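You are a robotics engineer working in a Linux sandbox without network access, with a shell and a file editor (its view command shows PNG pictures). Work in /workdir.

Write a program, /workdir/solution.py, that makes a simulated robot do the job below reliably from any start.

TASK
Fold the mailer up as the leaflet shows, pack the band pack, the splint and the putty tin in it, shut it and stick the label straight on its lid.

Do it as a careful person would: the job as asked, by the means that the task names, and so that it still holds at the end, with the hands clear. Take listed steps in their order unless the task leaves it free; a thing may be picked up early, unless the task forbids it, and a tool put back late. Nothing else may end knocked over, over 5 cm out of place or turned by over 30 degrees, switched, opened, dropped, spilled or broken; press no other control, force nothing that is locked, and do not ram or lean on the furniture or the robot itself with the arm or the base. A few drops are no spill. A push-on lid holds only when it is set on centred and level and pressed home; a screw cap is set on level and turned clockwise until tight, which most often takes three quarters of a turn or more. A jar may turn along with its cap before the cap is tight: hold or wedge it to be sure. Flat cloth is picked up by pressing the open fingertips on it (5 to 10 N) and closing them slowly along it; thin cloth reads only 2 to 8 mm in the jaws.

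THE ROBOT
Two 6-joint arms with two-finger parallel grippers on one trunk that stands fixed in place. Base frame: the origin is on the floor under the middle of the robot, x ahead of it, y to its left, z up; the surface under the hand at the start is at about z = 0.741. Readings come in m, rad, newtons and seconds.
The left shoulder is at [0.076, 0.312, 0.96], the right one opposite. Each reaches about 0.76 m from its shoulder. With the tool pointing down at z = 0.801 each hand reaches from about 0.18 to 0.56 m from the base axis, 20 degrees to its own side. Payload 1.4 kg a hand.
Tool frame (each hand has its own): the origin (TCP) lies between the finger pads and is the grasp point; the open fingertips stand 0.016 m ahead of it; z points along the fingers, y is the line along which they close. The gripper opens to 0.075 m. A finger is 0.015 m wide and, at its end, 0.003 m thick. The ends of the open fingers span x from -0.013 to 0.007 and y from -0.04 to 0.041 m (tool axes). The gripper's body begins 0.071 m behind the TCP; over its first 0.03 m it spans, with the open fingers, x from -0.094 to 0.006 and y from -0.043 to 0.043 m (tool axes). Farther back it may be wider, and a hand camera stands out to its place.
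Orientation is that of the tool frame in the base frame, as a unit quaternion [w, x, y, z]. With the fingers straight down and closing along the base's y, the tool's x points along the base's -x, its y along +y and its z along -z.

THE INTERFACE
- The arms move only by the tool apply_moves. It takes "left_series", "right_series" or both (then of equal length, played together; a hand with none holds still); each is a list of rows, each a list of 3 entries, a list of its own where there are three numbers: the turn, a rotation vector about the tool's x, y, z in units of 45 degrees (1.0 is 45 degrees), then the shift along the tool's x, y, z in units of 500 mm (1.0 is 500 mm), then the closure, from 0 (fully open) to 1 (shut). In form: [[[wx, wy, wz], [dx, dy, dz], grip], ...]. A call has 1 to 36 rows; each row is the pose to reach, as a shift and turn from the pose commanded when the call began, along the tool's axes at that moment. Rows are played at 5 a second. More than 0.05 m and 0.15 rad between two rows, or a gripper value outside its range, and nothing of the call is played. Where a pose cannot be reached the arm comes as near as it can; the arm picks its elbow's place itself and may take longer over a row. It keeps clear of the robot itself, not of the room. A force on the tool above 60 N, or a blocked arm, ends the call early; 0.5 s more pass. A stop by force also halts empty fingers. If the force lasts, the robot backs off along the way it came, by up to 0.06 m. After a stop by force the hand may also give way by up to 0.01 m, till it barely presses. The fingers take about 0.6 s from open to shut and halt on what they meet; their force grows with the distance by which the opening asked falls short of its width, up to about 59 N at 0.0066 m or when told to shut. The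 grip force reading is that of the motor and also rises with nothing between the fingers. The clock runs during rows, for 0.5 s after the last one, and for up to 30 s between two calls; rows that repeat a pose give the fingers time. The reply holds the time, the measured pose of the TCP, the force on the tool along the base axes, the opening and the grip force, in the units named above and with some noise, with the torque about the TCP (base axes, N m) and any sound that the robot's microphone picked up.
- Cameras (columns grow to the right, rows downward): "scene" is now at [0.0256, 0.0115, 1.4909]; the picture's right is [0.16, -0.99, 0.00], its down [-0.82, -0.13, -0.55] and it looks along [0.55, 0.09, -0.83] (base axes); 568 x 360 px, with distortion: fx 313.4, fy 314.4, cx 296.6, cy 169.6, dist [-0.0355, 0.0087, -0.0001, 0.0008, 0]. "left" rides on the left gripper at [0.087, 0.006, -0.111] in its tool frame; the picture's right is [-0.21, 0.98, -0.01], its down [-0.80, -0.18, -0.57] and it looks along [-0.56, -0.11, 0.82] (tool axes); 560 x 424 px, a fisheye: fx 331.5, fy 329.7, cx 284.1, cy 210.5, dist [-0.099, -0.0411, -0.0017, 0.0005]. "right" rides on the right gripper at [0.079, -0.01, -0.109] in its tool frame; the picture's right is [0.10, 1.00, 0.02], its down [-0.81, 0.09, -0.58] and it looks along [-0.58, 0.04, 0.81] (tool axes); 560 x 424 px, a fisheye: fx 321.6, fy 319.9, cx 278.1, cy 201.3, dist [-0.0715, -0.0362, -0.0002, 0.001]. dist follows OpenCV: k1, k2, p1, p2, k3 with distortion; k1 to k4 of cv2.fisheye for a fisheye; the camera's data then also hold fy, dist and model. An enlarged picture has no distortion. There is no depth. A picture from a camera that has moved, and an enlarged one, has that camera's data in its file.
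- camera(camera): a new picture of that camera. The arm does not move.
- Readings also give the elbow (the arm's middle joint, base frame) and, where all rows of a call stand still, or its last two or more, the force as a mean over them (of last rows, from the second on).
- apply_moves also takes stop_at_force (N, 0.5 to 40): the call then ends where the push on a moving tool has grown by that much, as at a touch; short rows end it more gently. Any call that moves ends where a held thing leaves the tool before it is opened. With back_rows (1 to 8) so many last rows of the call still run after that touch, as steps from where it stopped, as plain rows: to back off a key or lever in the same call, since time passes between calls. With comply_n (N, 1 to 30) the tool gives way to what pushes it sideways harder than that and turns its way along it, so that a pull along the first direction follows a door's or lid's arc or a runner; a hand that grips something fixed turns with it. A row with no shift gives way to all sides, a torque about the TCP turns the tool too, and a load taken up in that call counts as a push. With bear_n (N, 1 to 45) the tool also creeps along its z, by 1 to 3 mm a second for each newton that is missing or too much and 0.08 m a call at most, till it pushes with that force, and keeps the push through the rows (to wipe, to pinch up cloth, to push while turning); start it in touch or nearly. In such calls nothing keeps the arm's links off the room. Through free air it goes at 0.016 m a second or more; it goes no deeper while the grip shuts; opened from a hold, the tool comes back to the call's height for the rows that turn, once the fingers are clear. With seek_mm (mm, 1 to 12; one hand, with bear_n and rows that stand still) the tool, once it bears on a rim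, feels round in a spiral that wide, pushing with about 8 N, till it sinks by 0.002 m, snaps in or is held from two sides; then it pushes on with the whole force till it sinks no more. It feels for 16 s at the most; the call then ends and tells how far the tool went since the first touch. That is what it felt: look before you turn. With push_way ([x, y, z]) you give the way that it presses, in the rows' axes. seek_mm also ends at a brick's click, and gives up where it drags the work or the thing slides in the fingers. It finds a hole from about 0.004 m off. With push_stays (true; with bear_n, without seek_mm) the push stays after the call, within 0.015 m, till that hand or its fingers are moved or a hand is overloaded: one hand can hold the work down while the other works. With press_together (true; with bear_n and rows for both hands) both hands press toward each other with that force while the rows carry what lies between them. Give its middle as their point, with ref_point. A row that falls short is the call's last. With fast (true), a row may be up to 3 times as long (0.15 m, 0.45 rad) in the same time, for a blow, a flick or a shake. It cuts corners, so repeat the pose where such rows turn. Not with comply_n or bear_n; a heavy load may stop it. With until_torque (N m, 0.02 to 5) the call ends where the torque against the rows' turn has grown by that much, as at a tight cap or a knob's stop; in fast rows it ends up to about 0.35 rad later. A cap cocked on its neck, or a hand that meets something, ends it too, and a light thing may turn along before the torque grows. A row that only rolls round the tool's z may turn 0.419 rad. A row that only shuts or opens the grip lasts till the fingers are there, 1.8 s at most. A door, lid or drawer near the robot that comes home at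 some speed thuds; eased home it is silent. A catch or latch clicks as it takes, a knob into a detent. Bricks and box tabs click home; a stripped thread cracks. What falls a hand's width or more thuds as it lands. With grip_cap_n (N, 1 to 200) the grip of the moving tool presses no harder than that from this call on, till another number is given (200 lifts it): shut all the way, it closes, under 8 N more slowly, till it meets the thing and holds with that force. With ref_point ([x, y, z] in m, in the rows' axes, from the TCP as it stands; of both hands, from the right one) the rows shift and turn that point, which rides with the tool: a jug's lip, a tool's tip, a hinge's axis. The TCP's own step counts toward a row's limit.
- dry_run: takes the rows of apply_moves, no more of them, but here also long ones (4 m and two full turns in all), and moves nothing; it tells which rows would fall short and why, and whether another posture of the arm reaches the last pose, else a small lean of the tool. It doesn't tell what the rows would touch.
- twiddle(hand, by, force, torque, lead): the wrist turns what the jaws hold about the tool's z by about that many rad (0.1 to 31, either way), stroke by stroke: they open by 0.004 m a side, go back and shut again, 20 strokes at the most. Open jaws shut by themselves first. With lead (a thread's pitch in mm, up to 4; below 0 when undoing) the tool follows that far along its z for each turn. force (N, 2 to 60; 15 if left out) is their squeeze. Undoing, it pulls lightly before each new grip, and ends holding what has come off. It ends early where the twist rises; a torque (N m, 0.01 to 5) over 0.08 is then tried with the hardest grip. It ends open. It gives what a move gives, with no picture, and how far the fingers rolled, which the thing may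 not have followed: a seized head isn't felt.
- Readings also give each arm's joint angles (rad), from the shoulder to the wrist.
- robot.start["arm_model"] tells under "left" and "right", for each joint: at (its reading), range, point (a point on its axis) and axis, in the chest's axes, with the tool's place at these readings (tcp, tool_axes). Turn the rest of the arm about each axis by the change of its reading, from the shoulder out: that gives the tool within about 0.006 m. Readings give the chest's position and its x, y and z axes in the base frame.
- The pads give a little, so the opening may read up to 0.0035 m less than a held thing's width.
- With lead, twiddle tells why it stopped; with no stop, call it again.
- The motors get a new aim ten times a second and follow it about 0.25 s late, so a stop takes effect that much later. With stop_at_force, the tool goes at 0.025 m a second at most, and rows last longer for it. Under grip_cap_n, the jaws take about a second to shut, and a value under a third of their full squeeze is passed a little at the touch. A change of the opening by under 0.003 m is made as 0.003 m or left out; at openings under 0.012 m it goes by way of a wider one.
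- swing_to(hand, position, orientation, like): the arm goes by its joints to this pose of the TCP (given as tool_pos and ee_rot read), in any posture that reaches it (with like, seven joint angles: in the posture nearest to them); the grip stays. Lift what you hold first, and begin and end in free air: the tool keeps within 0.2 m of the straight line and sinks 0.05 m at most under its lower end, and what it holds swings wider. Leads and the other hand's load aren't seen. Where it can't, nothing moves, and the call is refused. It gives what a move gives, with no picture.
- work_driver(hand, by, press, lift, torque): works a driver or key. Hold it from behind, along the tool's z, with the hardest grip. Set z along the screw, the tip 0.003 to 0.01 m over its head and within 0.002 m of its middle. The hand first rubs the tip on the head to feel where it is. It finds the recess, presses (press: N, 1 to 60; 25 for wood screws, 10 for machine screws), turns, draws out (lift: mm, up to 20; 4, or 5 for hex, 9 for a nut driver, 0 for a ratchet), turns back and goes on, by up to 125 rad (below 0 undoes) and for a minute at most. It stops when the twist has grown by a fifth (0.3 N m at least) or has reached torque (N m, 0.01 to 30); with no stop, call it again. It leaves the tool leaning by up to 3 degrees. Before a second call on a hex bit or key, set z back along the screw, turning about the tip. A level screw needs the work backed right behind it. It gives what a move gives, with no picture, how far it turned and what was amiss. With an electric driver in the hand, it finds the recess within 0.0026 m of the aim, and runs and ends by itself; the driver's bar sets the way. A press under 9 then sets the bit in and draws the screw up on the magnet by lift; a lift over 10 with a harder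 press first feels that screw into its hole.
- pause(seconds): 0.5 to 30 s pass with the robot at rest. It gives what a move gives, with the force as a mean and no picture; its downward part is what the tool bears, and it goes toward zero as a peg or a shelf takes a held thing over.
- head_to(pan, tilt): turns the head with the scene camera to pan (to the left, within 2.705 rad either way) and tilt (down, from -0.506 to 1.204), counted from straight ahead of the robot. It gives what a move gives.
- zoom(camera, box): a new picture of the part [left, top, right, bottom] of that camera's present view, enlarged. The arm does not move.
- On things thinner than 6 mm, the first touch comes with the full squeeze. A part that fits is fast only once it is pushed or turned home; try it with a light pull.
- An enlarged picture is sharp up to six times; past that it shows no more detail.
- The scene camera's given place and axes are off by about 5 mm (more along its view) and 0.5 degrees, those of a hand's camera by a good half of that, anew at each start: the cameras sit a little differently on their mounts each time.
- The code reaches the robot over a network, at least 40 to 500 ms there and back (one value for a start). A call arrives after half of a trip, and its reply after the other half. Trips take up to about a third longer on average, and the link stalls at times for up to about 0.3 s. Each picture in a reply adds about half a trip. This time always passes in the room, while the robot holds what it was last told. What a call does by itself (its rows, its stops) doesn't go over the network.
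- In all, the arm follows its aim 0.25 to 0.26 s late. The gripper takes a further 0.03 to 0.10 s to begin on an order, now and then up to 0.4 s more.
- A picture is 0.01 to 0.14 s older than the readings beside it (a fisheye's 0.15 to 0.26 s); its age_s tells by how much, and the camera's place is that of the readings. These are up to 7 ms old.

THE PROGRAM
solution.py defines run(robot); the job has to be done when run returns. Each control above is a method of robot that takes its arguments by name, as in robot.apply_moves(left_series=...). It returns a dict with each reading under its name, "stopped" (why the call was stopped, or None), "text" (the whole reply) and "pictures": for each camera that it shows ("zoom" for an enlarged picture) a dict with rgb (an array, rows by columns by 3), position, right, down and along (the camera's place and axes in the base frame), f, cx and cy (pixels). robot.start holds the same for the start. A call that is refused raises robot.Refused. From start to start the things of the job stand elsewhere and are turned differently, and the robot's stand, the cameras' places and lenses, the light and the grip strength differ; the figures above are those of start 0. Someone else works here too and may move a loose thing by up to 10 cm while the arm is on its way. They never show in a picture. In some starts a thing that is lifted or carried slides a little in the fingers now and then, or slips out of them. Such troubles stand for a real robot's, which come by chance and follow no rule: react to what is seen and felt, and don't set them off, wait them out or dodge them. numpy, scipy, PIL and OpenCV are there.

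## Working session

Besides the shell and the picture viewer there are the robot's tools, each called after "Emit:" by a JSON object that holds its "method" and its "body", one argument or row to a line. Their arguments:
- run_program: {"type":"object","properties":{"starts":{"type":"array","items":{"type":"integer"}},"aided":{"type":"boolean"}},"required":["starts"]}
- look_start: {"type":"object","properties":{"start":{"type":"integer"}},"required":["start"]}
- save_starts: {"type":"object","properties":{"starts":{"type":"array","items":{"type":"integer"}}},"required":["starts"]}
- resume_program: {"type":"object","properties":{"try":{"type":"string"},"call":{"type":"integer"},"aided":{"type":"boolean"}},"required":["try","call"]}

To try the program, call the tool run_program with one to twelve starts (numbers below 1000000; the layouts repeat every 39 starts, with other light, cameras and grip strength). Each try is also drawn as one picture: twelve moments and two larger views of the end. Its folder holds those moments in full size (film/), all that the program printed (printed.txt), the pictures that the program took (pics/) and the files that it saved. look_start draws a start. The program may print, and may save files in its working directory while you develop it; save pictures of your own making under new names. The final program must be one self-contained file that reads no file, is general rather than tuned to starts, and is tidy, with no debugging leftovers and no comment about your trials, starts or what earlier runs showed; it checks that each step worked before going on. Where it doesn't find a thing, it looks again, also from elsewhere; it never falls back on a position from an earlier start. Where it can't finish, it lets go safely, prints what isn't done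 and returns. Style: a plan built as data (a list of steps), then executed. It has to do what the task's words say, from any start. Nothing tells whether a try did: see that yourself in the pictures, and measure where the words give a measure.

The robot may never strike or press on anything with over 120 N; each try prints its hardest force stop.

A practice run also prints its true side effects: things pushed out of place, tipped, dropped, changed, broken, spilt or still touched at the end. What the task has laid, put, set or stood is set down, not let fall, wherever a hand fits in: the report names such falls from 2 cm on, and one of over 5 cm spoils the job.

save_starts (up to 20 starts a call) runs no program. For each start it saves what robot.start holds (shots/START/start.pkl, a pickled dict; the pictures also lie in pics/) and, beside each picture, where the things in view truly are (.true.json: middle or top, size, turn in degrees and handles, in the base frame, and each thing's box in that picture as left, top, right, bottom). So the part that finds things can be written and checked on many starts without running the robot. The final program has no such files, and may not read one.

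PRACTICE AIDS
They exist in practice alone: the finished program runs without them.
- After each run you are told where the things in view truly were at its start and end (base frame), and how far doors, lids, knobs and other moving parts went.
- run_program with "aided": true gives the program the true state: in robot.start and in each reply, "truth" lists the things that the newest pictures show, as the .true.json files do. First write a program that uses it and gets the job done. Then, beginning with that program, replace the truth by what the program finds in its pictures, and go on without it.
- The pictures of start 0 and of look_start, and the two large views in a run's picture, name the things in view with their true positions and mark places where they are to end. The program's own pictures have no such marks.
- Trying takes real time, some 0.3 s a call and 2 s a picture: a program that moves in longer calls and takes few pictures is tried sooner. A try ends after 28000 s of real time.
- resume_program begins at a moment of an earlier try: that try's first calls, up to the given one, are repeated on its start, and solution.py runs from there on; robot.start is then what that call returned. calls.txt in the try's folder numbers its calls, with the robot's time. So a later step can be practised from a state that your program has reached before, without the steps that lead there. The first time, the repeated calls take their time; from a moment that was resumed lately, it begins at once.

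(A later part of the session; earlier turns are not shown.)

```bash
cd /workdir && cp src/fold.py old/fold_v5.py && python3 - <<'E'
s=open('src/fold.py').read()
s=s.replace('''

# ---------------------------------------------------------------- steps that fold
''','''

def ridge_pressing(side, press):
    """Stops that lay the back of shut fingers across the front end of a rolled side wall and press it down."""
    s, without = SIDE[side], (*side_angles(side, 0, 0), f"{side} front ear", f"{side} back ear")
    turns = shovel_turns((s, 0.2, 0), (-24, -16, -8, 0, 8, 16, 24), (27, 31, 35))

    def stop(high, force=0.0):
        stop = either([touch((s * 105, y, 65 + high), EZ, lambda turns: (2 * turns[:, 2, 2]) ** 4, turns=turns,
                             force=-force * EZ, without=without, speed=0.1) for y in (-42, -47, -52)], 0.3)
        return replace(stop, grasps=1e3 * np.arange(len(stop.costs)))

    return [stop(24), stop(4)] + [stop(1, force) for force in np.linspace(2, press, 5)]


# ---------------------------------------------------------------- steps that fold
''')
open('src/fold.py','w').write(s)
E
cat > exp/e25.py <<'E'
def run(robot):
    b=stored_bench(robot,'B~80 F~80 Lbe=82 Lfe=82 Lw=21 Rbe~82 Rfe~85 Li=27 Lo=50 Lt=5');A=b.angles
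    hand='left';VERB[0]=2;s=SIDE[hand];o=OTHER[hand]
    stroke = b.plan(hand, *(side_rolling(hand, y, A) for y in (15, 25)))
    log((inverse(b.mailer)@stroke.poses[-1])[:3,3]*1000)
    b.hold([(-s * x, 0) for x in (25, 50)], stroke, press=18)
    b.play(b.begin(stroke));b.angles.update(side_angles(hand,90,176))
    b.rig.grip(hand, closure_for(14));state(b,'nip',hand)
    b.let_go(o);state(b,'let go',hand)
    press=b.plan(o,ridge_pressing(hand,24),alone=False);VERB[0]=1
    b.play(b.begin(press));peek(b,o,(-100,-20,45),90);shot(b)
    b.rig.grip(hand, 1, grip_cap_n=15);b.rig.wait(2);peek(b,o,(-100,-20,45),90)
    b.play(press[::-1][1:])
    b.rig.grip(hand, closure_for(24), grip_cap_n=200)
    b.rig.move({hand: [pose(None, 0.07 * EZ) @ b.arms[hand].aim]})
    look(b,hand)
E
cat tools/fake.py | head -60; export M="dict(centre=[.384,.044,.736],yaw=-91)"; sh f.sh e25; grep -h -E "LOOK|lag" runs/050_start12/log.txt | cut -c1-200 | head -40
```

```text
"""kinematic stand-in for the robot: catches code errors and planning failures offline"""
import sys,pickle,os,time,numpy as np
os.chdir('/workdir/tmp');sys.path.insert(0,'/workdir')
import solution as S
class Fake:
    class Refused(Exception): pass
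    def __init__(s,st):
        s.start=pickle.load(open(f'../shots/{st}/start.pkl','rb'));import json
        T={}
        for c in ['scene','right','left']:
            for t in json.load(open(f'../shots/{st}/pics/000_{c}.true.json'))['things']: T[t['name']]=t
        T['mailer'].update(eval(os.environ.get('M','{}')));s.start['truth']=[t for t in T.values() if 'now' not in t];s.T={h:S.read_pose(s.start,h) for h in S.HANDS};s.t=0;s.g={h:0 for h in S.HANDS}
    def reply(s):
        r=dict(s.start);r.update(text='',stopped=None,time_s=s.t,truth=[])
        for h in S.HANDS: r[h+'_tool_pos']=s.T[h][:3,3].tolist();r[h+'_ee_rot']=S.quaternion(s.T[h]);r[h+'_opening']=0.075*(1-s.g[h])
        return r
    def apply_moves(s,**k):
        for h in S.HANDS:
            if h+'_series' in k:
                A=s.T[h];rows=k[h+'_series'];assert len(rows)<=36
                for w,d,g in rows:
                    B=A@S.pose(S.rot(np.array(w)*45*S.DEG),np.array(d)*0.5);a,b=S.gap(s.T[h],B);assert a<=0.05 and b<=0.15,(a,b);s.T[h]=B;s.g[h]=g
        s.t+=len(rows)*0.2+0.5;return s.reply()
    def pause(s,seconds): s.t+=seconds;return s.reply()
    def zoom(s,**k): return s.reply()
    def camera(s,**k): return s.reply()
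S.FAKE=True
S.Bench.short_of=lambda b,s:np.zeros(3)
_lg=S.Bench.let_go
def lg(b,h):
    if h in b.holds: b.rig.move({h:[b.holds[h][0]]},0.2)
    _lg(b,h)
S.Bench.let_go=lg
t=time.time()
try: S.run(Fake(int(sys.argv[1])))
finally: print(open('log.txt').read()[-int(os.environ.get('N',3000)):],'cpu',time.time()-t)
   plan z+6+2-6 x+1-9-2; z+6+3-6 x+1-8-3; z+4+4-7 x+1-8-4; z+0+5-7 x+0-7-5; z+0+5-7 x+0-7-5; z+0+5-7 x+0-7-5;
 cpu 0.9244265556335449
  File "/workdir/tools/fake.py", line 35, in <module>
  File "/workdir/solution.py", line 1258, in run
    press=b.plan(o,ridge_pressing(hand,24),alone=False);VERB[0]=1
  File "/workdir/solution.py", line 1238, in _planned
    t=time.process_time();s=_plan(self,*a,**k);show(self,s.poses[::2]);return s
  File "/workdir/solution.py", line 761, in plan
  File "/workdir/solution.py", line 756, in plan
    found.append((*plan_stroke(self.mailer, stops, (self.room(hand, stop.angles, stop.without, other)
  File "/workdir/solution.py", line 550, in plan_stroke
    raise Trouble(f"the {room.hand} hand has {lack} at stop {len(trail)} of its stroke")
solution.Trouble: the right hand has no room at stop 0 of its stroke
[270s]   4/7 lag[-1 3 1]: l tip[-125 21 20] F[-1 3 0] o0  M[384, 44, 736] -91 t0 | B=84 F=85 Lbe=66 Lfe=-8 Lw=21 Rbe~-9 Rfe=-8
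[272s]   7/7 lag[2 1 -0]: l tip[-68 30 13] F[-2 0 2] o0  M[384, 44, 736] -91 t0 | B=81 F=85 Lbe=137 Lfe=-8 Lw=21 Rbe=-9 Rfe=-8
[273s]   1/1 lag[1 1 -1] x0.5: l tip[-67 30 14] F[-0 -2 -2] o0  M[384, 44, 736] -91 t0 | B=81 F=85 Lbe=138 Lfe=-8 Lw=21 Rbe=-9 Rfe=-8
[274s]   1/1 lag[-0 1 -1] x0.7: l tip[-66 30 14] F[-1 -1 1] o0  M[384, 44, 736] -91 t0 | B=81 F=85 Lbe=139 Lfe=-8 Lw=21 Rbe=-9 Rfe=-8
[283s]   4/5 lag[0 5 1]: l tip[-120 15 20] F[0 -2 -0] o0  M[384, 44, 736] -91 t0 | B=81 F=85 Lbe=82 Lfe=-8 Lw=21 Rbe~-9 Rfe=-8
[284s]   5/5 lag[0 5 1]: l tip[-139 21 20] F[0 1 -1] o0  M[384, 44, 736] -91 t0 | B=81 F=85 Lbe=82 Lfe=-8 Lw=21 Rbe~-9 Rfe=-8
LOOK left back ear [294s] M[384, 44, 736] -91 t0 | B~81 F~85 Lbe=82 Lfe=-8 Lw=21 Rbe~-9 Rfe=-8
[310s]   4/7 lag[3 7 3]: l tip[-128 -31 19] F[0 -3 2] o0  M[384, 44, 736] -91 t0 | B=81 F=83 Lbe=82 Lfe=60 Lw~21 Rbe=-9 Rfe=-8
[312s]   7/7 lag[1 10 2]: l tip[-70 -38 13] F[-1 -0 -0] o0  M[384, 44, 736] -91 t0 | B=81 F=83 Lbe=82 Lfe=149 Lw~21 Rbe=-9 Rfe=-8
[314s]   1/1 lag[1 5 3] x1.0: l tip[-70 -33 11] F[-1 1 -0] o0  M[384, 44, 736] -91 t0 | B=81 F=83 Lbe=82 Lfe=144 Lw~21 Rbe=-9 Rfe=-8
[315s]   1/1 lag[2 4 3] x1.4: l tip[-71 -32 11] F[-0 1 1] o0  M[384, 44, 736] -91 t0 | B=81 F=82 Lbe=82 Lfe=143 Lw~21 Rbe=-9 Rfe=-8
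[323s]   4/5 lag[2 4 1]: l tip[-122 -25 21] F[1 -0 -2] o0  M[384, 44, 736] -91 t0 | B=81 F=81 Lbe=82 Lfe=82 Lw~21 Rbe=-9 Rfe=-8
[324s]   5/5 lag[1 5 1]: l tip[-140 -31 20] F[1 1 -0] o0  M[384, 44, 736] -91 t0 | B=81 F=81 Lbe=82 Lfe=82 Lw~21 Rbe=-9 Rfe=-8
LOOK left front ear [334s] M[384, 44, 736] -91 t0 | B~81 F~81 Lbe=82 Lfe=82 Lw=21 Rbe~-9 Rfe=-8
[349s]   4/7 lag[-0 2 -1]: r tip[127 24 25] F[0 2 -2] o0  M[384, 44, 736] -91 t0 | B=81 F=81 Lbe=82 Lfe=82 Lw~21 Rbe=64 Rfe=-8
[352s]   7/7 lag[-1 -2 -3]: r tip[67 35 19] F[1 -1 1] o0  M[384, 44, 736] -91 t0 | B=80 F=81 Lbe=82 Lfe=82 Lw~21 Rbe=140 Rfe=-8
[360s]   4/5 lag[-1 2 -1]: r tip[122 20 25] F[-0 -0 -1] o0  M[384, 44, 736] -91 t0 | B=80 F=81 Lbe=82 Lfe=82 Lw~21 Rbe=82 Rfe=-8
[362s]   5/5 lag[-1 -1 -2]: r tip[141 28 26] F[-0 -0 -1] o0  M[384, 44, 736] -91 t0 | B=80 F=81 Lbe=82 Lfe=82 Lw~21 Rbe=82 Rfe=-8
LOOK right back ear [372s] M[384, 44, 736] -91 t0 | B~80 F~81 Lbe=82 Lfe=82 Lw=21 Rbe~82 Rfe=-8
[388s]   4/7 lag[-4 5 3]: r tip[128 -31 22] F[1 -1 -3] o0  M[384, 44, 736] -91 t0 | B=80 F=82 Lbe=82 Lfe=82 Lw~21 Rbe=82 Rfe=55
[391s]   7/7 lag[-2 7 2]: r tip[70 -36 14] F[1 2 2] o0  M[384, 44, 736] -91 t0 | B=80 F=81 Lbe=82 Lfe=82 Lw~21 Rbe=82 Rfe=146
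[392s]   1/1 lag[-3 5 3] x0.5: r tip[72 -34 14] F[0 -2 1] o0  M[384, 44, 736] -91 t0 | B=80 F=81 Lbe=82 Lfe=82 Lw~21 Rbe=82 Rfe=145
[400s]   4/5 lag[-2 1 -1]: r tip[122 -24 26] F[-1 1 -3] o0  M[384, 44, 736] -91 t0 | B=80 F=80 Lbe=82 Lfe=82 Lw~21 Rbe=82 Rfe=85
[402s]   5/5 lag[-3 1 -0]: r tip[142 -29 24] F[-1 1 -0] o0  M[384, 44, 736] -91 t0 | B=80 F=80 Lbe=82 Lfe=82 Lw~21 Rbe=82 Rfe=85
LOOK right front ear [411s] M[384, 44, 736] -91 t0 | B~80 F~80 Lbe=82 Lfe=82 Lw=21 Rbe~82 Rfe~85
```

```bash
cd /workdir && cat > tmp/t.py <<'E'
import sys,os;sys.path.insert(0,'/workdir');os.chdir('/workdir/tmp')
from solution import *
for (mx,my) in ((.384,.044),(.38,0),(.41,0)):
  M=level(mx,my,.7345,-91*DEG)
  ang={n:0. for n in PANELS};ang.update({'front':81,'back':81,'left wing':21,'left front ear':90,'left back ear':90,'right front ear':82,'right back ear':82});ang.update(side_angles('left',90,176))
  st=ridge_pressing('left',24)
  pts=apply(M,raised_points(ang,st[0].without))
  print(mx,my)
  for tilt in (0,12,24,35):
    for y,z in ((-10,30),(5,30),(15,19),(15,30),(25,19),(25,30),(35,30)):
        R=axes((0,math.sin(tilt*DEG),-math.cos(tilt*DEG)),-EY);O=M@pose(R,np.array([-100,y,z])*MM-R@TIP)
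        ro=Room('left',M[2,3],pts,whole_arm('right',PARKED['right'],1)).clearance(O[None],closure_for(14),True)[0]
        if ro<-.004: continue
        room=Room('right',M[2,3],pts,whole_arm('left',O,closure_for(14)))
        T=M@st[2].poses;ok=solve_arm('right',T)[1]>.04;T=T[ok];P=pushing('right',T,-24*EZ)
        g=room.clearance(T,1,True);k=g.argmax()
        print('  ',tilt,y,z,'O clear %.0f'%(ro*1000),'I clear %.0f other %.0f pushed %.0f reach %.2f'%(g[k]*1000,room.from_other(T,1)[k]*1000,room.from_other(P,1)[k]*1000,solve_arm('right',P)[1][k]),(inverse(M)@T[k])[:3,2]*9,(inverse(M)@T[k])[:3,0]*9,'best other %.0f'%(room.from_other(T,1).max()*1000))
E
python3 tmp/t.py
```

```text
0.384 0.044
   24 -10 30 O clear 15 I clear -7 other -7 pushed 92 reach 0.41 [-8 2 -4] [2 9 -0] best other -7
   24 5 30 O clear 4 I clear 2 other 2 pushed 94 reach 0.30 [-8 0 -4] [1 9 0] best other 2
   24 15 19 O clear -3 I clear 5 other 5 pushed 91 reach 0.26 [-8 0 -5] [1 9 0] best other 8
   24 15 30 O clear -3 I clear 2 other 2 pushed 92 reach 0.26 [-8 0 -5] [1 9 0] best other 6
   35 -10 30 O clear 23 I clear -16 other -16 pushed 63 reach 0.60 [-7 4 -4] [4 8 0] best other -16
   35 5 30 O clear 20 I clear -6 other -6 pushed 78 reach 0.51 [-8 3 -4] [3 8 -0] best other -6
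   35 15 19 O clear 10 I clear -3 other -3 pushed 79 reach 0.51 [-8 3 -4] [3 8 -0] best other -3
   35 15 30 O clear 11 I clear -0 other -0 pushed 90 reach 0.41 [-8 2 -4] [2 9 -0] best other -0
   35 25 19 O clear 4 I clear 2 other 2 pushed 94 reach 0.30 [-8 0 -4] [1 9 0] best other 2
   35 25 30 O clear 7 I clear 3 other 3 pushed 88 reach 0.26 [-8 0 -5] [1 9 0] best other 4
   35 35 30 O clear -1 I clear 4 other 4 pushed 90 reach 0.26 [-8 0 -5] [1 9 0] best other 8
0.38 0
   12 -10 30 O clear -2 I clear 2 other 2 pushed 82 reach 0.22 [-8 0 -5] [1 9 0] best other 4
   24 -10 30 O clear 15 I clear -7 other -7 pushed 86 reach 0.37 [-8 2 -4] [2 9 -0] best other -7
   24 5 30 O clear 4 I clear 2 other 2 pushed 88 reach 0.25 [-8 0 -4] [1 9 0] best other 2
   24 15 19 O clear -3 I clear 5 other 5 pushed 86 reach 0.22 [-8 0 -5] [1 9 0] best other 8
   24 15 30 O clear -3 I clear 2 other 2 pushed 86 reach 0.22 [-8 0 -5] [1 9 0] best other 6
   35 -10 30 O clear 23 I clear -16 other -16 pushed 60 reach 0.55 [-7 4 -4] [4 8 0] best other -16
   35 5 30 O clear 20 I clear -6 other -6 pushed 75 reach 0.48 [-8 3 -4] [3 8 -0] best other -6
   35 15 19 O clear 10 I clear -3 other -3 pushed 76 reach 0.48 [-8 3 -4] [3 8 -0] best other -3
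   35 15 30 O clear 11 I clear -0 other -0 pushed 86 reach 0.37 [-8 2 -4] [2 9 -0] best other -0
   35 25 19 O clear 4 I clear 2 other 2 pushed 89 reach 0.25 [-8 0 -4] [1 9 0] best other 2
   35 25 30 O clear 7 I clear 3 other 3 pushed 83 reach 0.22 [-8 0 -5] [1 9 0] best other 4
   35 35 30 O clear -1 I clear 4 other 4 pushed 86 reach 0.21 [-8 0 -5] [1 9 0] best other 7
0.41 0
   12 -10 30 O clear -3 I clear 2 other 2 pushed 84 reach 0.17 [-8 0 -5] [1 9 0] best other 4
   24 -10 30 O clear 15 I clear -7 other -7 pushed 88 reach 0.34 [-8 2 -4] [2 9 -0] best other -7
   24 5 30 O clear 4 I clear 2 other 2 pushed 89 reach 0.21 [-8 0 -4] [1 9 0] best other 2
   24 15 19 O clear -3 I clear 5 other 5 pushed 87 reach 0.17 [-8 0 -5] [1 9 0] best other 8
   24 15 30 O clear -3 I clear 2 other 2 pushed 88 reach 0.17 [-8 0 -5] [1 9 0] best other 6
   35 -10 30 O clear 23 I clear -16 other -16 pushed 61 reach 0.54 [-7 4 -4] [4 8 0] best other -16
   35 5 30 O clear 20 I clear -6 other -6 pushed 76 reach 0.44 [-8 3 -4] [3 8 -0] best other -6
   35 15 19 O clear 10 I clear -3 other -3 pushed 77 reach 0.44 [-8 3 -4] [3 8 -0] best other -3
   35 15 30 O clear 11 I clear -0 other -0 pushed 86 reach 0.34 [-8 2 -4] [2 9 -0] best other -0
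   35 25 19 O clear 4 I clear 2 other 2 pushed 90 reach 0.21 [-8 0 -4] [1 9 0] best other 2
   35 25 30 O clear 7 I clear 3 other 3 pushed 84 reach 0.17 [-8 0 -5] [1 9 0] best other 4
   35 35 30 O clear -1 I clear 4 other 4 pushed 87 reach 0.16 [-8 0 -5] [1 9 0] best other 7
```

```bash
cd /workdir && sed -i 's/nip = touch((s \* 100, y, 19)/nip = touch((s * 100, y, 26)/; s/(22, 42, 53))/(22, 30, 44))/' src/fold.py && sed -i 's/for y in (15, 25))/for y in (25,))/' exp/e25.py && sed -i 's/return \[stop(24), stop(4)\]/return [stop(8), stop(4)]/' src/fold.py && sed -i 's/    press=b.plan(o,ridge_pressing(hand,24),alone=False)/    _fo=Room.from_other;Room.from_other=lambda *a:_fo(*a)+0.008\n&/' exp/e25.py && export M="dict(centre=[.384,.044,.736],yaw=-91)"; sh f.sh e25
```

```text
   plan z+6+2-6 x+1-9-2; z+4+4-6 x+3-8-3; z+2+5-7 x+3-8-4; z+0+5-7 x+0-7-5; z+0+5-7 x+0-7-5; z+0+5-7 x+0-7-5;
   plan z-8+2-5 x+2+9+0; z-8+2-5 x+2+9+0; z-8+2-5 x+2+9+0; z-8+2-5 x+2+9+0;
 cpu 2.7625784873962402
  File "/workdir/tools/fake.py", line 35, in <module>
  File "/workdir/solution.py", line 1260, in run
  File "/workdir/solution.py", line 775, in begin
  File "/workdir/solution.py", line 769, in travel
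  File "/workdir/solution.py", line 452, in route
    raise Trouble(f"the {self.hand} hand has no free way")
solution.Trouble: the right hand has no free way
```

```bash
cd /workdir && python3 - <<'E'
s=open('src/fold.py').read()
s=s.replace("def stop(high, force=0.0):\n        stop = either([touch((s * 105,","def stop(high, force=0.0, x=105):\n        stop = either([touch((s * x,")
s=s.replace("[stop(8), stop(4)]","[stop(16, x=55), stop(9)]")
open('src/fold.py','w').write(s)
E
export M="dict(centre=[.384,.044,.736],yaw=-91)"; sh f.sh e25
```

```text
   plan z+6+2-6 x+1-9-2; z+4+4-6 x+3-8-3; z+2+5-7 x+3-8-4; z+0+5-7 x+0-7-5; z+0+5-7 x+0-7-5; z+0+5-7 x+0-7-5;
   plan z-8+2-5 x+2+9+0; z-8+2-5 x+2+9+0; z-8+2-5 x+2+9+0; z-8+2-5 x+2+9+0;
 cpu 1.0170283317565918
```

Emit:
{"method": "resume_program", "body": {
  "try": "052_start12",
  "call": 167,
  "aided": true
}}

```text
start 12: the program crashed; ended at 518 s after 17 calls; force stops 0; side effects: kit box left side is still touched; kit box left inner is still touched; picture: runs/057_start12/film.png
truly, at the start (base frame, m): mailer middle [0.45, 0.119, 0.736], turned -84.0 degrees; band pack middle [0.473, -0.23, 0.743], turned -16.0 degrees; mailer inside top [0.454, 0.119, 0.737], turned -84.0 degrees; splint middle [0.573, 0.466, 0.744], turned 74.0 degrees; putty tin middle [0.482, 0.424, 0.743], turned 27.0 degrees; label middle [0.66, -0.149, 0.809], turned -109.0 degrees; mailer right front ear middle [0.372, -0.017, 0.736], turned to -0.0 degrees (shut 90.0, open 0.0); mailer right wall top middle [0.468, -0.05, 0.736], turned to 0.0 degrees (shut 90.0, open 0.0); mailer right inner wall middle [0.472, -0.084, 0.736], turned to 0.0 degrees (shut 90.0, open 0.0); mailer right outer wall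 middle [0.464, -0.015, 0.736], turned to 0.0 degrees (shut 90.0, open 0.0); mailer front wall middle [0.358, 0.109, 0.736], turned to 0.0 degrees (shut 90.0, open 0.0); mailer right back ear middle [0.555, 0.002, 0.736], turned to 0.0 degrees (shut 90.0, open 0.0); mailer back wall middle [0.543, 0.129, 0.736], turned to -0.0 degrees (shut 90.0, open 0.0); mailer left front ear middle [0.346, 0.236, 0.736], turned to -0.0 degrees (shut 90.0, open 0.0); mailer left inner wall middle [0.429, 0.322, 0.736], turned to 0.0 degrees (shut 90.0, open 0.0); mailer right lid wing middle [0.647, 0.024, 0.736], turned to 0.0 degrees (shut 90.0, open 0.0)
truly, at the end (base frame, m): mailer middle [0.386, 0.044, 0.736], turned -91.0 degrees; band pack middle [0.473, -0.23, 0.743], turned -16.0 degrees; mailer inside top [0.39, 0.044, 0.737], turned -91.0 degrees; splint middle [0.573, 0.466, 0.744], turned 74.0 degrees; putty tin middle [0.482, 0.424, 0.743], turned 27.0 degrees; label middle [0.66, -0.149, 0.809], turned -109.0 degrees; mailer left inner wall middle [0.388, 0.137, 0.772], turned to 120.6 degrees (shut 90.0, open 0.0); mailer left back ear middle [0.426, 0.144, 0.769], turned to 89.9 degrees (shut 90.0, open 0.0); mailer left outer wall middle [0.388, 0.148, 0.767], turned to 90.3 degrees (shut 90.0, open 0.0); mailer left wall top middle [0.388, 0.145, 0.801], turned to 49.6 degrees (shut 90.0, open 0.0); mailer left front ear middle [0.349, 0.145, 0.769], turned to 89.9 degrees (shut 90.0, open 0.0); mailer front wall middle [0.32, 0.046, 0.767], turned to 81.8 degrees (shut 90.0, open 0.0); mailer left lid wing middle [0.458, 0.157, 0.859], turned to 20.7 degrees (shut 90.0, open 0.0); mailer right front ear middle [0.345, -0.057, 0.769], turned to 85.0 degrees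 (shut 90.0, open 0.0); mailer back wall middle [0.452, 0.043, 0.767], turned to 81.8 degrees (shut 90.0, open 0.0); mailer lid middle [0.463, 0.043, 0.857], turned to 1.1 degrees (shut 90.0, open 0.0)
truly, parts that move: mailer right front ear turns from 90 (shut) to 0 (open) degrees: -0 at the start, -0 to 85 on the way, 85 at the end; mailer right wall top turns from 90 (shut) to 0 (open) degrees: 0 at the start, 0 to 0.6 on the way, 0.6 at the end; mailer right inner wall turns from 90 (shut) to 0 (open) degrees: 0 at the start, 0 to 0 on the way, -0 at the end; mailer right outer wall turns from 90 (shut) to 0 (open) degrees: 0 at the start, 0 to 0 on the way, 0 at the end; mailer front wall turns from 90 (shut) to 0 (open) degrees: 0 at the start, 0 to 81.8 on the way, 81.8 at the end; mailer right back ear turns from 90 (shut) to 0 (open) degrees: 0 at the start, 0 to 81.6 on the way, 81.6 at the end; mailer back wall turns from 90 (shut) to 0 (open) degrees: -0 at the start, -0 to 81.8 on the way, 81.8 at the end; mailer left front ear turns from 90 (shut) to 0 (open) degrees: -0 at the start, -0 to 105.8 on the way, 89.9 at the end
Traceback (most recent call last):
  File "solution.py", line 1260, in run
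    b.play(b.begin(press));peek(b,o,(-100,-20,45),90);shot(b)
           ~~~~~~~^^^^^^^
  File "solution.py", line 775, in begin
    self.travel(stroke.hand, stroke.poses[0], stroke.stops[0].closure)
    ~~~~~~~~~~~^^^^^^^^^^^^^^^^^^^^^^^^^^^^^^^^^^^^^^^^^^^^^^^^^^^^^^^
  File "solution.py", line 771, in travel
    raise Trouble(f"the {hand} hand was stopped on its way")
<run_path>.Trouble: the right hand was stopped on its way
```

```bash
cd /workdir && W=190 sh l.sh 2 1 4
```

```text
   plan z+6+2-6 x+1-9-2; z+4+4-6 x+3-8-3; z+2+5-7 x+3-8-4; z+0+5-7 x+0-7-5; z+0+5-7 x+0-7-5; z+0+5-7 x+0-7-5;
[-100 15 39]
[495s] held z[-2 3 -8]: r tip[30 -5 1] F[-0 2 16] o0  M[384, 44, 736] -91 t0 | B=80 F=80 Lbe=82 Lfe=82 Li~27 Lo=50 Lt~5 Lw~21 Rbe=82 Rfe=85
[500s]   2/10 lag[-2 -1 -1]: l tip[-154 23 69] F[-1 2 -0] o66  M[384, 44, 736] -91 t0 | B=79 F=80 Lbe=84 Lfe=84 Li=27 Lo=69 Lt=5 Lw=21 Rbe=82 Rfe=85
[503s]   4/10 lag[-4 0 -1]: l tip[-114 19 78] F[-2 -1 0] o66  M[384, 44, 736] -91 t0 | B=79 F=80 Lbe=95 Lfe=95 Li=40 Lo=91 Lt=13 Lw=21 Rbe=82 Rfe=85
[505s]   6/10 lag[0 0 -0]: l tip[-104 25 72] F[-2 -1 4] o63  M[384, 44, 736] -91 t0 | B=79 F=80 Lbe=105 Lfe=106 Li=63 Lo=93 Lt=33 Lw=21 Rbe=82 Rfe=85
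[506s]   8/10 lag[3 -3 -2]: l tip[-97 28 45] F[1 3 3] o48  M[384, 44, 736] -91 t0 | B=79 F=80 Lbe=89 Lfe=89 Li=83 Lo=88 Lt=56 Lw=21 Rbe=82 Rfe=85
[509s]   10/10 lag[-4 -6 -10]: l tip[-96 31 36] F[-0 -2 6] o20  M[384, 43, 736] -91 t0 | B=80 F=80 Lbe=90 Lfe=89 Li=112 Lo=89 Lt=49 Lw=21 Rbe=82 Rfe=85
[511s] nip: l tip[-97 31 36] F[-0 -5 7] o16  M[384, 43, 736] -91 t0 | B=81 F=81 Lbe=90 Lfe=90 Li=116 Lo=90 Lt=51 Lw=21 Rbe=82 Rfe=85
   >> [512s] stopped in row 5 (left hand): the held thing left the tool; the commanded pose is now the measured one 
[513s] let go: l tip[-98 32 36] F[1 0 0] o14  M[386, 45, 736] -91 t0 | B=82 F=82 Lbe=90 Lfe=90 Li=120 Lo=90 Lt=50 Lw=21 Rbe=82 Rfe=85
   plan z-8+2-5 x+2+9+0; z-8+2-5 x+2+9+0; z-8+2-5 x+2+9+0; z-8+2-5 x+2+9+0;
   >> [517s] stopped in row 17 (left hand): the held thing left the tool; the commanded pose is now the measured one 
```

View /workdir/tmp/m.jpg

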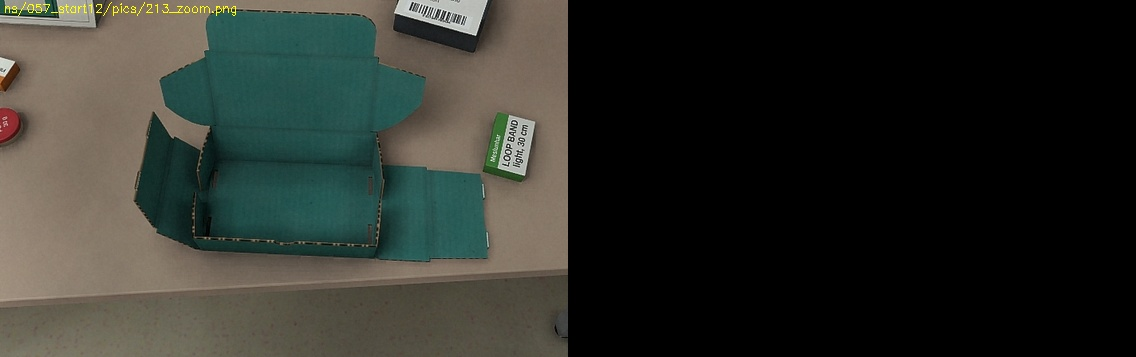

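```bash
cd /workdir && python3 - <<'E'
s=open('src/motion.py').read()
a=s.index("    def move(self, paths");b=s.index("    def follow(")
s=s[:a]+'''    def move(self, paths, speed=0.1, **options):
        """Plays paths of equal length together: {hand: [pose or (pose, closure), ...]}."""
        return self.play(self.rows_along({hand: [(self.arms[hand].to_read(goal[0]), goal[1]) if isinstance(goal, tuple)
                                                 else (self.arms[hand].to_read(goal), None) for goal in path]
                                          for hand, path in paths.items()}, speed), **options)

    def rows_along(self, paths, speed):
        rows = {hand: [] for hand in paths}
        last = {hand: (self.arms[hand].told, self.arms[hand].closure) for hand in paths}
        for goals, pace in zip(zip(*paths.values()), np.broadcast_to(speed, len(next(iter(paths.values()))))):
            goals = {hand: (T, last[hand][1] if closure is None else closure) for hand, (T, closure) in zip(paths, goals)}
            gaps = np.array([gap(last[hand][0], goals[hand][0]) for hand in paths])
            count = max(1, math.ceil(5 * np.max(gaps / [pace, 0.5]) - 0.05))
            shares = np.arange(1, count + 1) / count
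            for hand in paths:
                (A, a), (B, b) = last[hand], goals[hand]
                rows[hand] += zip(blend(A, B, shares), a + (b - a) * shares)
            last = goals
        return rows

'''+s[b:]
a=s.index("    def play(self, rows");b=s.index("    def grip(")
s=s[:a]+'''    def play(self, rows, slips=4, **options):
        """Plays rows of read poses and closures; tells whether all were played to the full.

        Card that only brushes both fingers stops the robot like a lost thing: so many such slips are passed over.
        """
        total = len(next(iter(rows.values())))
        size = math.ceil(total / math.ceil(total / 36))
        for first in range(0, total, size):
            series = {}
            for hand, steps in rows.items():
                arm, steps = self.arms[hand], steps[first:first + size]
                moves = inverse(arm.sent) @ np.array([arm.send(T) for T, _ in steps])
                series[hand + "_series"] = [[(rotvec(T[:3, :3]) / (45 * DEG)).tolist(), (T[:3, 3] / 0.5).tolist(),
                                             float(np.clip(closure, 0, 1))] for T, (_, closure) in zip(moves, steps)]
                arm.closure = steps[-1][1]
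            reply = self.note(self.robot.apply_moves(**series, **options))
            if not reply["stopped"] and "out of reach" not in reply["text"]:
                continue
            wanted = {hand: [(arm.told, arm.closure)] for hand, arm in self.arms.items()}
            slipped = re.search(r"row (\\d+).*left the tool", reply["text"])
            for hand in HANDS if slipped else rows:
                if reply["stopped"] or f"{hand} hand out of reach" in reply["text"]:
                    self.come_to_rest(hand)
            if not (slipped and slips):
                return False
            rest = {hand: steps[min(first + int(slipped[1]), total) - 1:] for hand, steps in rows.items()}
            wanted.update({hand: steps[:1] for hand, steps in rest.items()})
            return self.play(self.rows_along(wanted, 0.16), slips - 1) and self.play(rest, slips - 1, **options)
        return True

'''+s[b:]
a=s.index("    def swing(self");b=s.index("    def move(self, paths")
s=s[:a]+'''    def come_to_rest(self, hand):
        """After a stop, makes the commanded pose known again: it becomes the one that is read."""
        arm, read = self.arms[hand], self.arms[hand].read
        with contextlib.suppress(self.robot.Refused):
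            self.note(self.robot.swing_to(hand=hand, position=read[:3, 3].tolist(), orientation=quaternion(read),
                                          like=reading_from_joints(hand, solve_arm(hand, read)[0])))
        arm.told = arm.sent = read

'''+s[b:]
open('src/motion.py','w').write(s)
s=open('src/core.py').read()
s=s.replace("import math\n","import contextlib\nimport math\nimport re\n",1)
open('src/core.py','w').write(s)
E
python3 - <<'E'
s=open('/workdir/exp/dev.py').read()
s+='''
def guarded(f):
    def run(robot):
        try: f(robot)
        except Trouble as e:
            import traceback;log('Trouble',e,[x.name for x in traceback.extract_tb(e.__traceback__)][1:])
    return run
'''
open('/workdir/exp/dev.py','w').write(s)
E
sed -i '1i @guarded' exp/e25.py; export M="dict(centre=[.384,.044,.736],yaw=-91)"; sh f.sh e25
```

```text
   plan z+6+2-6 x+1-9-2; z+4+4-6 x+3-8-3; z+2+5-7 x+3-8-4; z+0+5-7 x+0-7-5; z+0+5-7 x+0-7-5; z+0+5-7 x+0-7-5;
   plan z-8+2-5 x+2+9+0; z-8+2-5 x+2+9+0; z-8+2-5 x+2+9+0; z-8+2-5 x+2+9+0;
 cpu 0.8969407081604004
```

Emit:
{"method": "resume_program", "body": {
  "try": "052_start12",
  "call": 167,
  "aided": true
}}

```text
start 12: the program ran to its end; ended at 533 s after 26 calls; force stops 0; side effects: kit box left side is still touched; kit box left inner is still touched; picture: runs/058_start12/film.png
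truly, at the start (base frame, m): mailer middle [0.45, 0.119, 0.736], turned -84.0 degrees; band pack middle [0.473, -0.23, 0.743], turned -16.0 degrees; mailer inside top [0.454, 0.119, 0.737], turned -84.0 degrees; splint middle [0.573, 0.466, 0.744], turned 74.0 degrees; putty tin middle [0.482, 0.424, 0.743], turned 27.0 degrees; label middle [0.66, -0.149, 0.809], turned -109.0 degrees; mailer right front ear middle [0.372, -0.017, 0.736], turned to -0.0 degrees (shut 90.0, open 0.0); mailer right wall top middle [0.468, -0.05, 0.736], turned to 0.0 degrees (shut 90.0, open 0.0); mailer right inner wall middle [0.472, -0.084, 0.736], turned to 0.0 degrees (shut 90.0, open 0.0); mailer right outer wall middle [0.464, -0.015, 0.736], turned to 0.0 degrees (shut 90.0, open 0.0); mailer front wall middle [0.358, 0.109, 0.736], turned to 0.0 degrees (shut 90.0, open 0.0); mailer right back ear middle [0.555, 0.002, 0.736], turned to 0.0 degrees (shut 90.0, open 0.0); mailer back wall middle [0.543, 0.129, 0.736], turned to -0.0 degrees (shut 90.0, open 0.0); mailer left front ear middle [0.346, 0.236, 0.736], turned to -0.0 degrees (shut 90.0, open 0.0); mailer left inner wall middle [0.429, 0.322, 0.736], turned to 0.0 degrees (shut 90.0, open 0.0); mailer right lid wing middle [0.647, 0.024, 0.736], turned to 0.0 degrees (shut 90.0, open 0.0)
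truly, at the end (base frame, m): mailer middle [0.386, 0.044, 0.736], turned -91.0 degrees; band pack middle [0.473, -0.23, 0.743], turned -16.0 degrees; mailer inside top [0.39, 0.044, 0.737], turned -91.0 degrees; splint middle [0.573, 0.466, 0.744], turned 74.0 degrees; putty tin middle [0.482, 0.424, 0.743], turned 27.0 degrees; label middle [0.66, -0.149, 0.809], turned -109.0 degrees; mailer left back ear middle [0.425, 0.144, 0.769], turned to 89.6 degrees (shut 90.0, open 0.0); mailer left inner wall middle [0.387, 0.137, 0.772], turned to 114.6 degrees (shut 90.0, open 0.0); mailer left outer wall middle [0.387, 0.147, 0.767], turned to 89.9 degrees (shut 90.0, open 0.0); mailer left wall top middle [0.387, 0.144, 0.801], turned to 57.6 degrees (shut 90.0, open 0.0); mailer left front ear middle [0.349, 0.144, 0.769], turned to 89.6 degrees (shut 90.0, open 0.0); mailer left lid wing middle [0.456, 0.157, 0.86], turned to 20.2 degrees (shut 90.0, open 0.0); mailer front wall middle [0.32, 0.045, 0.767], turned to 82.4 degrees (shut 90.0, open 0.0); mailer back wall middle [0.452, 0.043, 0.767], turned to 82.4 degrees (shut 90.0, open 0.0); mailer lid middle [0.463, 0.043, 0.858], turned to 0.8 degrees (shut 90.0, open 0.0); mailer right front ear middle [0.347, -0.058, 0.769], turned to 84.9 degrees (shut 90.0, open 0.0)
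truly, parts that move: mailer right front ear turns from 90 (shut) to 0 (open) degrees: -0 at the start, -0 to 85 on the way, 84.9 at the end; mailer right wall top turns from 90 (shut) to 0 (open) degrees: 0 at the start, 0 to 0.6 on the way, 0.6 at the end; mailer right inner wall turns from 90 (shut) to 0 (open) degrees: 0 at the start, 0 to 0 on the way, -0 at the end; mailer right outer wall turns from 90 (shut) to 0 (open) degrees: 0 at the start, 0 to 0 on the way, 0 at the end; mailer front wall turns from 90 (shut) to 0 (open) degrees: 0 at the start, 0 to 82.4 on the way, 82.4 at the end; mailer right back ear turns from 90 (shut) to 0 (open) degrees: 0 at the start, 0 to 81.6 on the way, 81.5 at the end; mailer back wall turns from 90 (shut) to 0 (open) degrees: -0 at the start, -0 to 82.4 on the way, 82.4 at the end; mailer left front ear turns from 90 (shut) to 0 (open) degrees: -0 at the start, -0 to 105.8 on the way, 89.6 at the end
```

```bash
cd /workdir && N=24 W=190 sh l.sh 3 1 4
```

```text
   plan z+6+2-6 x+1-9-2; z+4+4-6 x+3-8-3; z+2+5-7 x+3-8-4; z+0+5-7 x+0-7-5; z+0+5-7 x+0-7-5; z+0+5-7 x+0-7-5;
[-100 15 39]
[495s] held z[-2 3 -8]: r tip[30 -5 1] F[-0 2 16] o0  M[384, 44, 736] -91 t0 | B=80 F=80 Lbe=82 Lfe=82 Li~27 Lo=50 Lt~5 Lw~21 Rbe=82 Rfe=85
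[500s]   2/10 lag[-2 -1 -1]: l tip[-154 23 69] F[-1 2 -0] o66  M[384, 44, 736] -91 t0 | B=79 F=80 Lbe=84 Lfe=84 Li=27 Lo=69 Lt=5 Lw=21 Rbe=82 Rfe=85
[503s]   4/10 lag[-4 0 -1]: l tip[-114 19 78] F[-2 -1 0] o66  M[384, 44, 736] -91 t0 | B=79 F=80 Lbe=95 Lfe=95 Li=40 Lo=91 Lt=13 Lw=21 Rbe=82 Rfe=85
[505s]   6/10 lag[0 0 -0]: l tip[-104 25 72] F[-2 -1 4] o63  M[384, 44, 736] -91 t0 | B=79 F=80 Lbe=105 Lfe=106 Li=63 Lo=93 Lt=33 Lw=21 Rbe=82 Rfe=85
[506s]   8/10 lag[3 -2 -1]: l tip[-97 27 44] F[-0 1 4] o48  M[384, 44, 736] -91 t0 | B=79 F=80 Lbe=89 Lfe=89 Li=84 Lo=88 Lt=56 Lw=21 Rbe=82 Rfe=85
[509s]   10/10 lag[-4 -5 -9]: l tip[-96 30 35] F[-0 -2 4] o20  M[384, 44, 736] -91 t0 | B=80 F=80 Lbe=89 Lfe=89 Li=112 Lo=89 Lt=50 Lw=21 Rbe=82 Rfe=85
[510s] nip: l tip[-97 30 35] F[-0 -2 3] o16  M[384, 44, 736] -91 t0 | B=81 F=81 Lbe=90 Lfe=90 Li=116 Lo=90 Lt=51 Lw=21 Rbe=82 Rfe=85
   >> [512s] stopped in row 5 (left hand): the held thing left the tool; the commanded pose is now the measured one 
[516s] let go: l tip[-98 31 34] F[-0 -1 4] o14  M[386, 44, 736] -91 t0 | B=82 F=82 Lbe=90 Lfe=90 Li=120 Lo=90 Lt=50 Lw=21 Rbe=82 Rfe=85
   plan z-8+2-5 x+2+9+0; z-8+2-5 x+2+9+0; z-8+2-5 x+2+9+0; z-8+2-5 x+2+9+0;
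[525s]   1/6 lag[-1 2 1]: r tip[-104 -49 76] F[2 -1 0] o0  M[386, 44, 736] -91 t0 | B=82 F=82 Lbe=90 Lfe=90 Li=120 Lo=90 Lt=50 Lw=21 Rbe~82 Rfe=85
[526s]   2/6 lag[-1 2 -1]: r tip[-104 -49 69] F[2 -1 6] o0  M[386, 44, 736] -91 t0 | B=82 F=82 Lbe=90 Lfe=90 Li=120 Lo=90 Lt=50 Lw=21 Rbe~82 Rfe=85
[527s]   3/6 lag[-2 3 2]: r tip[-103 -50 66] F[1 -0 8] o0  M[386, 44, 736] -91 t0 | B=82 F=82 Lbe=90 Lfe=90 Li=120 Lo=90 Lt=50 Lw=21 Rbe~82 Rfe=85
[529s]   4/6 lag[-2 5 5]: r tip[-103 -52 63] F[4 -3 15] o0  M[386, 44, 736] -91 t0 | B=82 F=82 Lbe=90 Lfe=90 Li=120 Lo=90 Lt=52 Lw=21 Rbe~82 Rfe=85
[530s]   5/6 lag[-5 6 9]: r tip[-100 -53 59] F[3 -2 20] o0  M[386, 44, 736] -91 t0 | B=82 F=82 Lbe=90 Lfe=90 Li=117 Lo=90 Lt=55 Lw=21 Rbe~82 Rfe=85
   >> [532s] stopped in row 3 (right hand): the arm was blocked (hand on something outside); the commanded pose is now the measured one 
Trouble the right hand was stopped in its stroke ['run', '_played', 'play']
```

View /workdir/tmp/m.jpg

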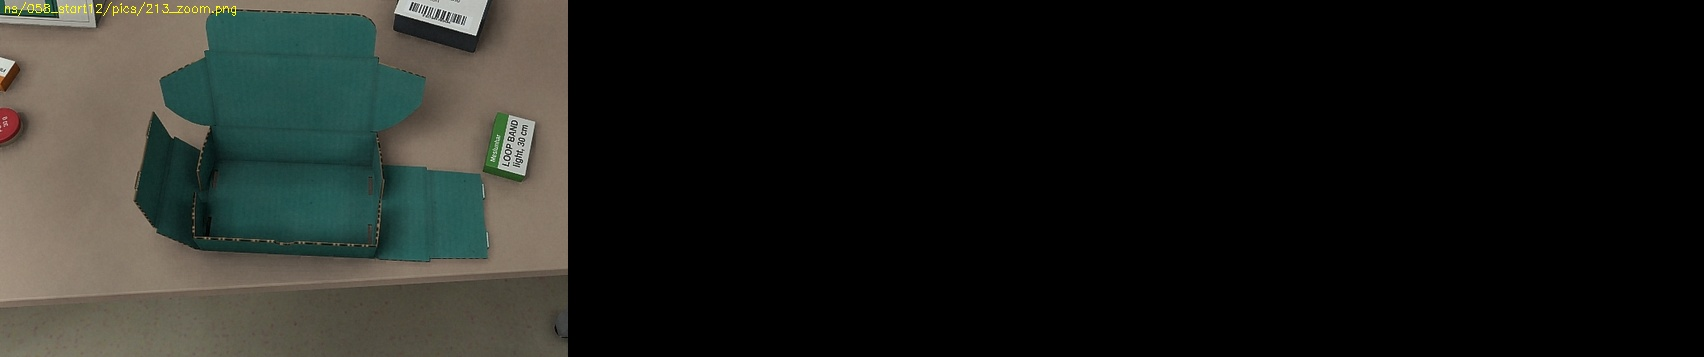

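```bash
cd /workdir && cp src/fold.py old/fold_v6.py && python3 - <<'E'
s=open('src/fold.py').read()
a=s.index("def ridge_pressing");b=s.index("# ---------------------------------------------------------------- steps that fold")
s=s[:a]+s[b:]
a=s.index("def side_lifting");b=s.index("def side_rolling")
s=s[:a]+'''def side_creasing(hand, y):
    """Stops that clamp the inner wall together with the narrow top, bend both far over and raise the outer wall.

    Pushed from outside, the top would stay half bent and the tabs would not reach their slots.
    """
    s, names = SIDE[hand], tuple(side_angles(hand, 0, 0))

    def stop(outer, top, press=0.0, out=0, opening=0):
        angles = dict(zip(names, (outer, top, 0)))
        return astride(names[1], s * (167.5 + out), y, angles, [top], [90 + 90 * s], without=names, speed=0.04,
                       force=-press * EZ, closure=closure_for(opening))

    turns = stop(10, 23).poses[:, :3, :3]
    entry = [touch((s * x, y, z), EZ, None, -EZ, turns, closure=closure_for(opening), without=names, speed=0.05)
             for x, z, opening in ((250, 22, 44), (245, 2, 44), (200, 2, 30))]
    return (entry + [stop(10, 23, opening=14)] + [stop(10, 23), stop(6, 45, 3), stop(2, 70, 6), stop(0, 92, 8), stop(0, 108, 9)]
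            + [stop(20, 96, 1), stop(40, 80), stop(55, 68, -2), stop(42, 62), stop(30, 60), stop(30, 60, 0, 5, 36),
               stop(30, 60, 0, 85, 36)])


'''+s[b:]
open('src/fold.py','w').write(s)
s=open('src/work.py').read()
s=s.replace('''    def tip(self, hand):''','''    def home_in(self, hand, goal, within=0.8 * MM):
        """In free air, makes up for what the tool falls short of a pose."""
        arm = self.arms[hand]
        for _ in range(3):
            lag = apply(goal, TIP) - apply(arm.at, TIP)
            if not within < np.linalg.norm(lag) < 0.012:
                break
            self.rig.move({hand: [pose(None, 0.7 * lag) @ arm.aim]})

    def tip(self, hand):''')
open('src/work.py','w').write(s)
E
cat > exp/e26.py <<'E'
@guarded
def run(robot):
    b=stored_bench(robot,'B~80 F~80 Lbe=82 Lfe=82 Lw=21 Rbe~82 Rfe~85');A=b.angles
    hand='left';s=SIDE[hand];o=OTHER[hand]
    roll_side(b,0,hand);look(b,hand,left_inner=20);VERB[0]=1
    stroke=b.plan(hand,*(side_creasing(hand,y) for y in (-44,-32)))
    b.hold([(-s * x, 0) for x in (25, 50)], stroke, press=16)
    b.play(b.begin(stroke[:4]));b.home_in(hand,stroke.poses[3]);state(b,'home',hand);peek(b,hand,(-166,-40,12),60)
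    b.rig.grip(hand,1);state(b,'clamp',hand);peek(b,hand,(-166,-40,12),60)
    b.play(stroke[4:9]);peek(b,hand,(-166,-40,3),60);b.rig.wait(4);b.play(stroke[9:]);b.angles.update(stroke.stops[-1].angles)
    look(b,hand)
E
export M="dict(centre=[.384,.044,.736],yaw=-91)"; sh f.sh e26
```

```text
   plan z+0+5-7 x+1-7-5; z+0+5-7 x+1-7-5; z+0+5-7 x+1-7-5; z+0+5-7 x+1-7-5; z+0+5-7 x+1-7-5; z+0+5-7 x+1-7-5; z+0+5-7 x+1-7-5;
Trouble the left hand has no room at stop 7 of its stroke ['run', '_planned', 'plan', 'plan', 'plan_stroke']
 cpu 0.6844501495361328
```

```bash
cd /workdir && python3 - <<'E'
s=open('src/fold.py').read()
s=s.replace("def side_creasing(hand, y):","def side_creasing(hand, skew):")
s=s.replace("s, names = SIDE[hand], tuple(side_angles(hand, 0, 0))","s, names, y = SIDE[hand], tuple(side_angles(hand, 0, 0)), 1.3 * skew - 42")
s=s.replace('''        return astride(names[1], s * (167.5 + out), y, angles, [top], [90 + 90 * s], without=names, speed=0.04,
                       force=-press * EZ, closure=closure_for(opening))''','''        return astride(names[1], s * (167.5 + 8 * math.sin(skew * DEG) + out), y, angles, [top], [90 + s * (90 - skew)],
                       without=names, speed=0.04, force=-press * EZ, closure=closure_for(opening))''')
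open('src/fold.py','w').write(s)
E
sed -i 's/side_creasing(hand,y) for y in (-44,-32)/side_creasing(hand,y) for y in (0,10,20,30)/' exp/e26.py
export M="dict(centre=[.384,.044,.736],yaw=-91)"; sh f.sh e26
```

```text
   plan z+0+5-7 x+1-7-5; z+0+5-7 x+1-7-5; z+0+5-7 x+1-7-5; z+0+5-7 x+1-7-5; z+0+5-7 x+1-7-5; z+0+5-7 x+1-7-5; z+0+5-7 x+1-7-5;
   plan z+7+2-5 x+1-9-1; z+7+2-5 x+1-9-1; z+7+2-5 x+1-9-1; z+3+2-8 x+0-9-1; z-3+2-8 x+0-9-1; z-4+2-8 x-1-9-1; z-2+2-9 x+0-9-2; z+0+2-9 x+0-9-2;
 cpu 2.0662667751312256
```

Emit:
{"method": "resume_program", "body": {
  "try": "050_start12",
  "call": 138,
  "aided": true
}}

```text
start 12: the program ran to its end; ended at 447 s after 14 calls; force stops 0; side effects: none; picture: runs/059_start12/film.png
truly, at the start (base frame, m): mailer middle [0.45, 0.119, 0.736], turned -84.0 degrees; band pack middle [0.473, -0.23, 0.743], turned -16.0 degrees; mailer inside top [0.454, 0.119, 0.737], turned -84.0 degrees; splint middle [0.573, 0.466, 0.744], turned 74.0 degrees; putty tin middle [0.482, 0.424, 0.743], turned 27.0 degrees; label middle [0.66, -0.149, 0.809], turned -109.0 degrees; mailer right front ear middle [0.372, -0.017, 0.736], turned to -0.0 degrees (shut 90.0, open 0.0); mailer right wall top middle [0.468, -0.05, 0.736], turned to 0.0 degrees (shut 90.0, open 0.0); mailer right inner wall middle [0.472, -0.084, 0.736], turned to 0.0 degrees (shut 90.0, open 0.0); mailer right outer wall middle [0.464, -0.015, 0.736], turned to 0.0 degrees (shut 90.0, open 0.0); mailer front wall middle [0.358, 0.109, 0.736], turned to 0.0 degrees (shut 90.0, open 0.0); mailer right back ear middle [0.555, 0.002, 0.736], turned to 0.0 degrees (shut 90.0, open 0.0); mailer back wall middle [0.543, 0.129, 0.736],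 turned to -0.0 degrees (shut 90.0, open 0.0); mailer left front ear middle [0.346, 0.236, 0.736], turned to -0.0 degrees (shut 90.0, open 0.0); mailer left inner wall middle [0.429, 0.322, 0.736], turned to 0.0 degrees (shut 90.0, open 0.0); mailer right lid wing middle [0.647, 0.024, 0.736], turned to 0.0 degrees (shut 90.0, open 0.0)
truly, at the end (base frame, m): mailer middle [0.384, 0.044, 0.736], turned -91.0 degrees; band pack middle [0.473, -0.23, 0.743], turned -16.0 degrees; mailer inside top [0.388, 0.044, 0.737], turned -91.0 degrees; splint middle [0.573, 0.466, 0.744], turned 74.0 degrees; putty tin middle [0.482, 0.424, 0.743], turned 27.0 degrees; label middle [0.66, -0.149, 0.809], turned -109.0 degrees; mailer left inner wall middle [0.388, 0.246, 0.746], turned to 18.7 degrees (shut 90.0, open 0.0); mailer left wall top middle [0.388, 0.214, 0.736], turned to 0.6 degrees (shut 90.0, open 0.0); mailer left lid wing middle [0.46, 0.156, 0.859], turned to 20.7 degrees (shut 90.0, open 0.0); mailer left front ear middle [0.347, 0.148, 0.77], turned to 82.3 degrees (shut 90.0, open 0.0); mailer left outer wall middle [0.387, 0.179, 0.736], turned to 0.2 degrees (shut 90.0, open 0.0); mailer right inner wall middle [0.38, -0.16, 0.736], turned to -0.0 degrees (shut 90.0, open 0.0); mailer left back ear middle [0.426, 0.147, 0.77], turned to 81.8 degrees (shut 90.0, open 0.0); mailer right wall top middle [0.381, -0.126, 0.736], turned to 0.6 degrees (shut 90.0, open 0.0); mailer right lid wing middle [0.463, -0.073, 0.858], turned to 0.3 degrees (shut 90.0, open 0.0)
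truly, parts that move: mailer right front ear turns from 90 (shut) to 0 (open) degrees: -0 at the start, -0 to 85 on the way, 85 at the end; mailer right wall top turns from 90 (shut) to 0 (open) degrees: 0 at the start, 0 to 0.6 on the way, 0.6 at the end; mailer right inner wall turns from 90 (shut) to 0 (open) degrees: 0 at the start, 0 to 0 on the way, -0 at the end; mailer right outer wall turns from 90 (shut) to 0 (open) degrees: 0 at the start, 0 to 0 on the way, 0 at the end; mailer front wall turns from 90 (shut) to 0 (open) degrees: 0 at the start, 0 to 80.2 on the way, 80.2 at the end; mailer right back ear turns from 90 (shut) to 0 (open) degrees: 0 at the start, 0 to 81.7 on the way, 81.7 at the end; mailer back wall turns from 90 (shut) to 0 (open) degrees: -0 at the start, -0 to 80.3 on the way, 80.3 at the end; mailer left front ear turns from 90 (shut) to 0 (open) degrees: -0 at the start, -0 to 82.3 on the way, 82.3 at the end
```

```bash
cd /workdir && N=30 W=190 sh l.sh 2 1 4
```

```text
   plan z+0+5-7 x+1-7-5; z+0+5-7 x+1-7-5; z+0+5-7 x+1-7-5; z+0+5-7 x+1-7-5; z+0+5-7 x+1-7-5; z+0+5-7 x+1-7-5; z+0+5-7 x+1-7-5;
[422s] held z[-2 -0 -9]: r tip[33 -8 -2] F[-1 -0 23] o0  M[384, 44, 736] -91 t0 | B=80 F=80 Lbe=82 Lfe=82 Lw~21 Rbe=82 Rfe=85
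[431s]   10/10 lag[-1 5 1]: l tip[-171 -1 59] F[-7 1 4] o75  M[384, 44, 736] -91 t0 | B=80 F=80 Lbe=82 Lfe=82 Li=39 Lt=14 Lw~21 Rbe=82 Rfe=85
LOOK left [446s] M[384, 44, 736] -91 t0 | B~80 F~80 Lbe=82 Lfe=82 Li=19 Lw=21 Rbe~82 Rfe~85
Trouble the left hand has no room at stop 8 of its stroke ['run', '_planned', 'plan', 'plan', 'plan_stroke']
```

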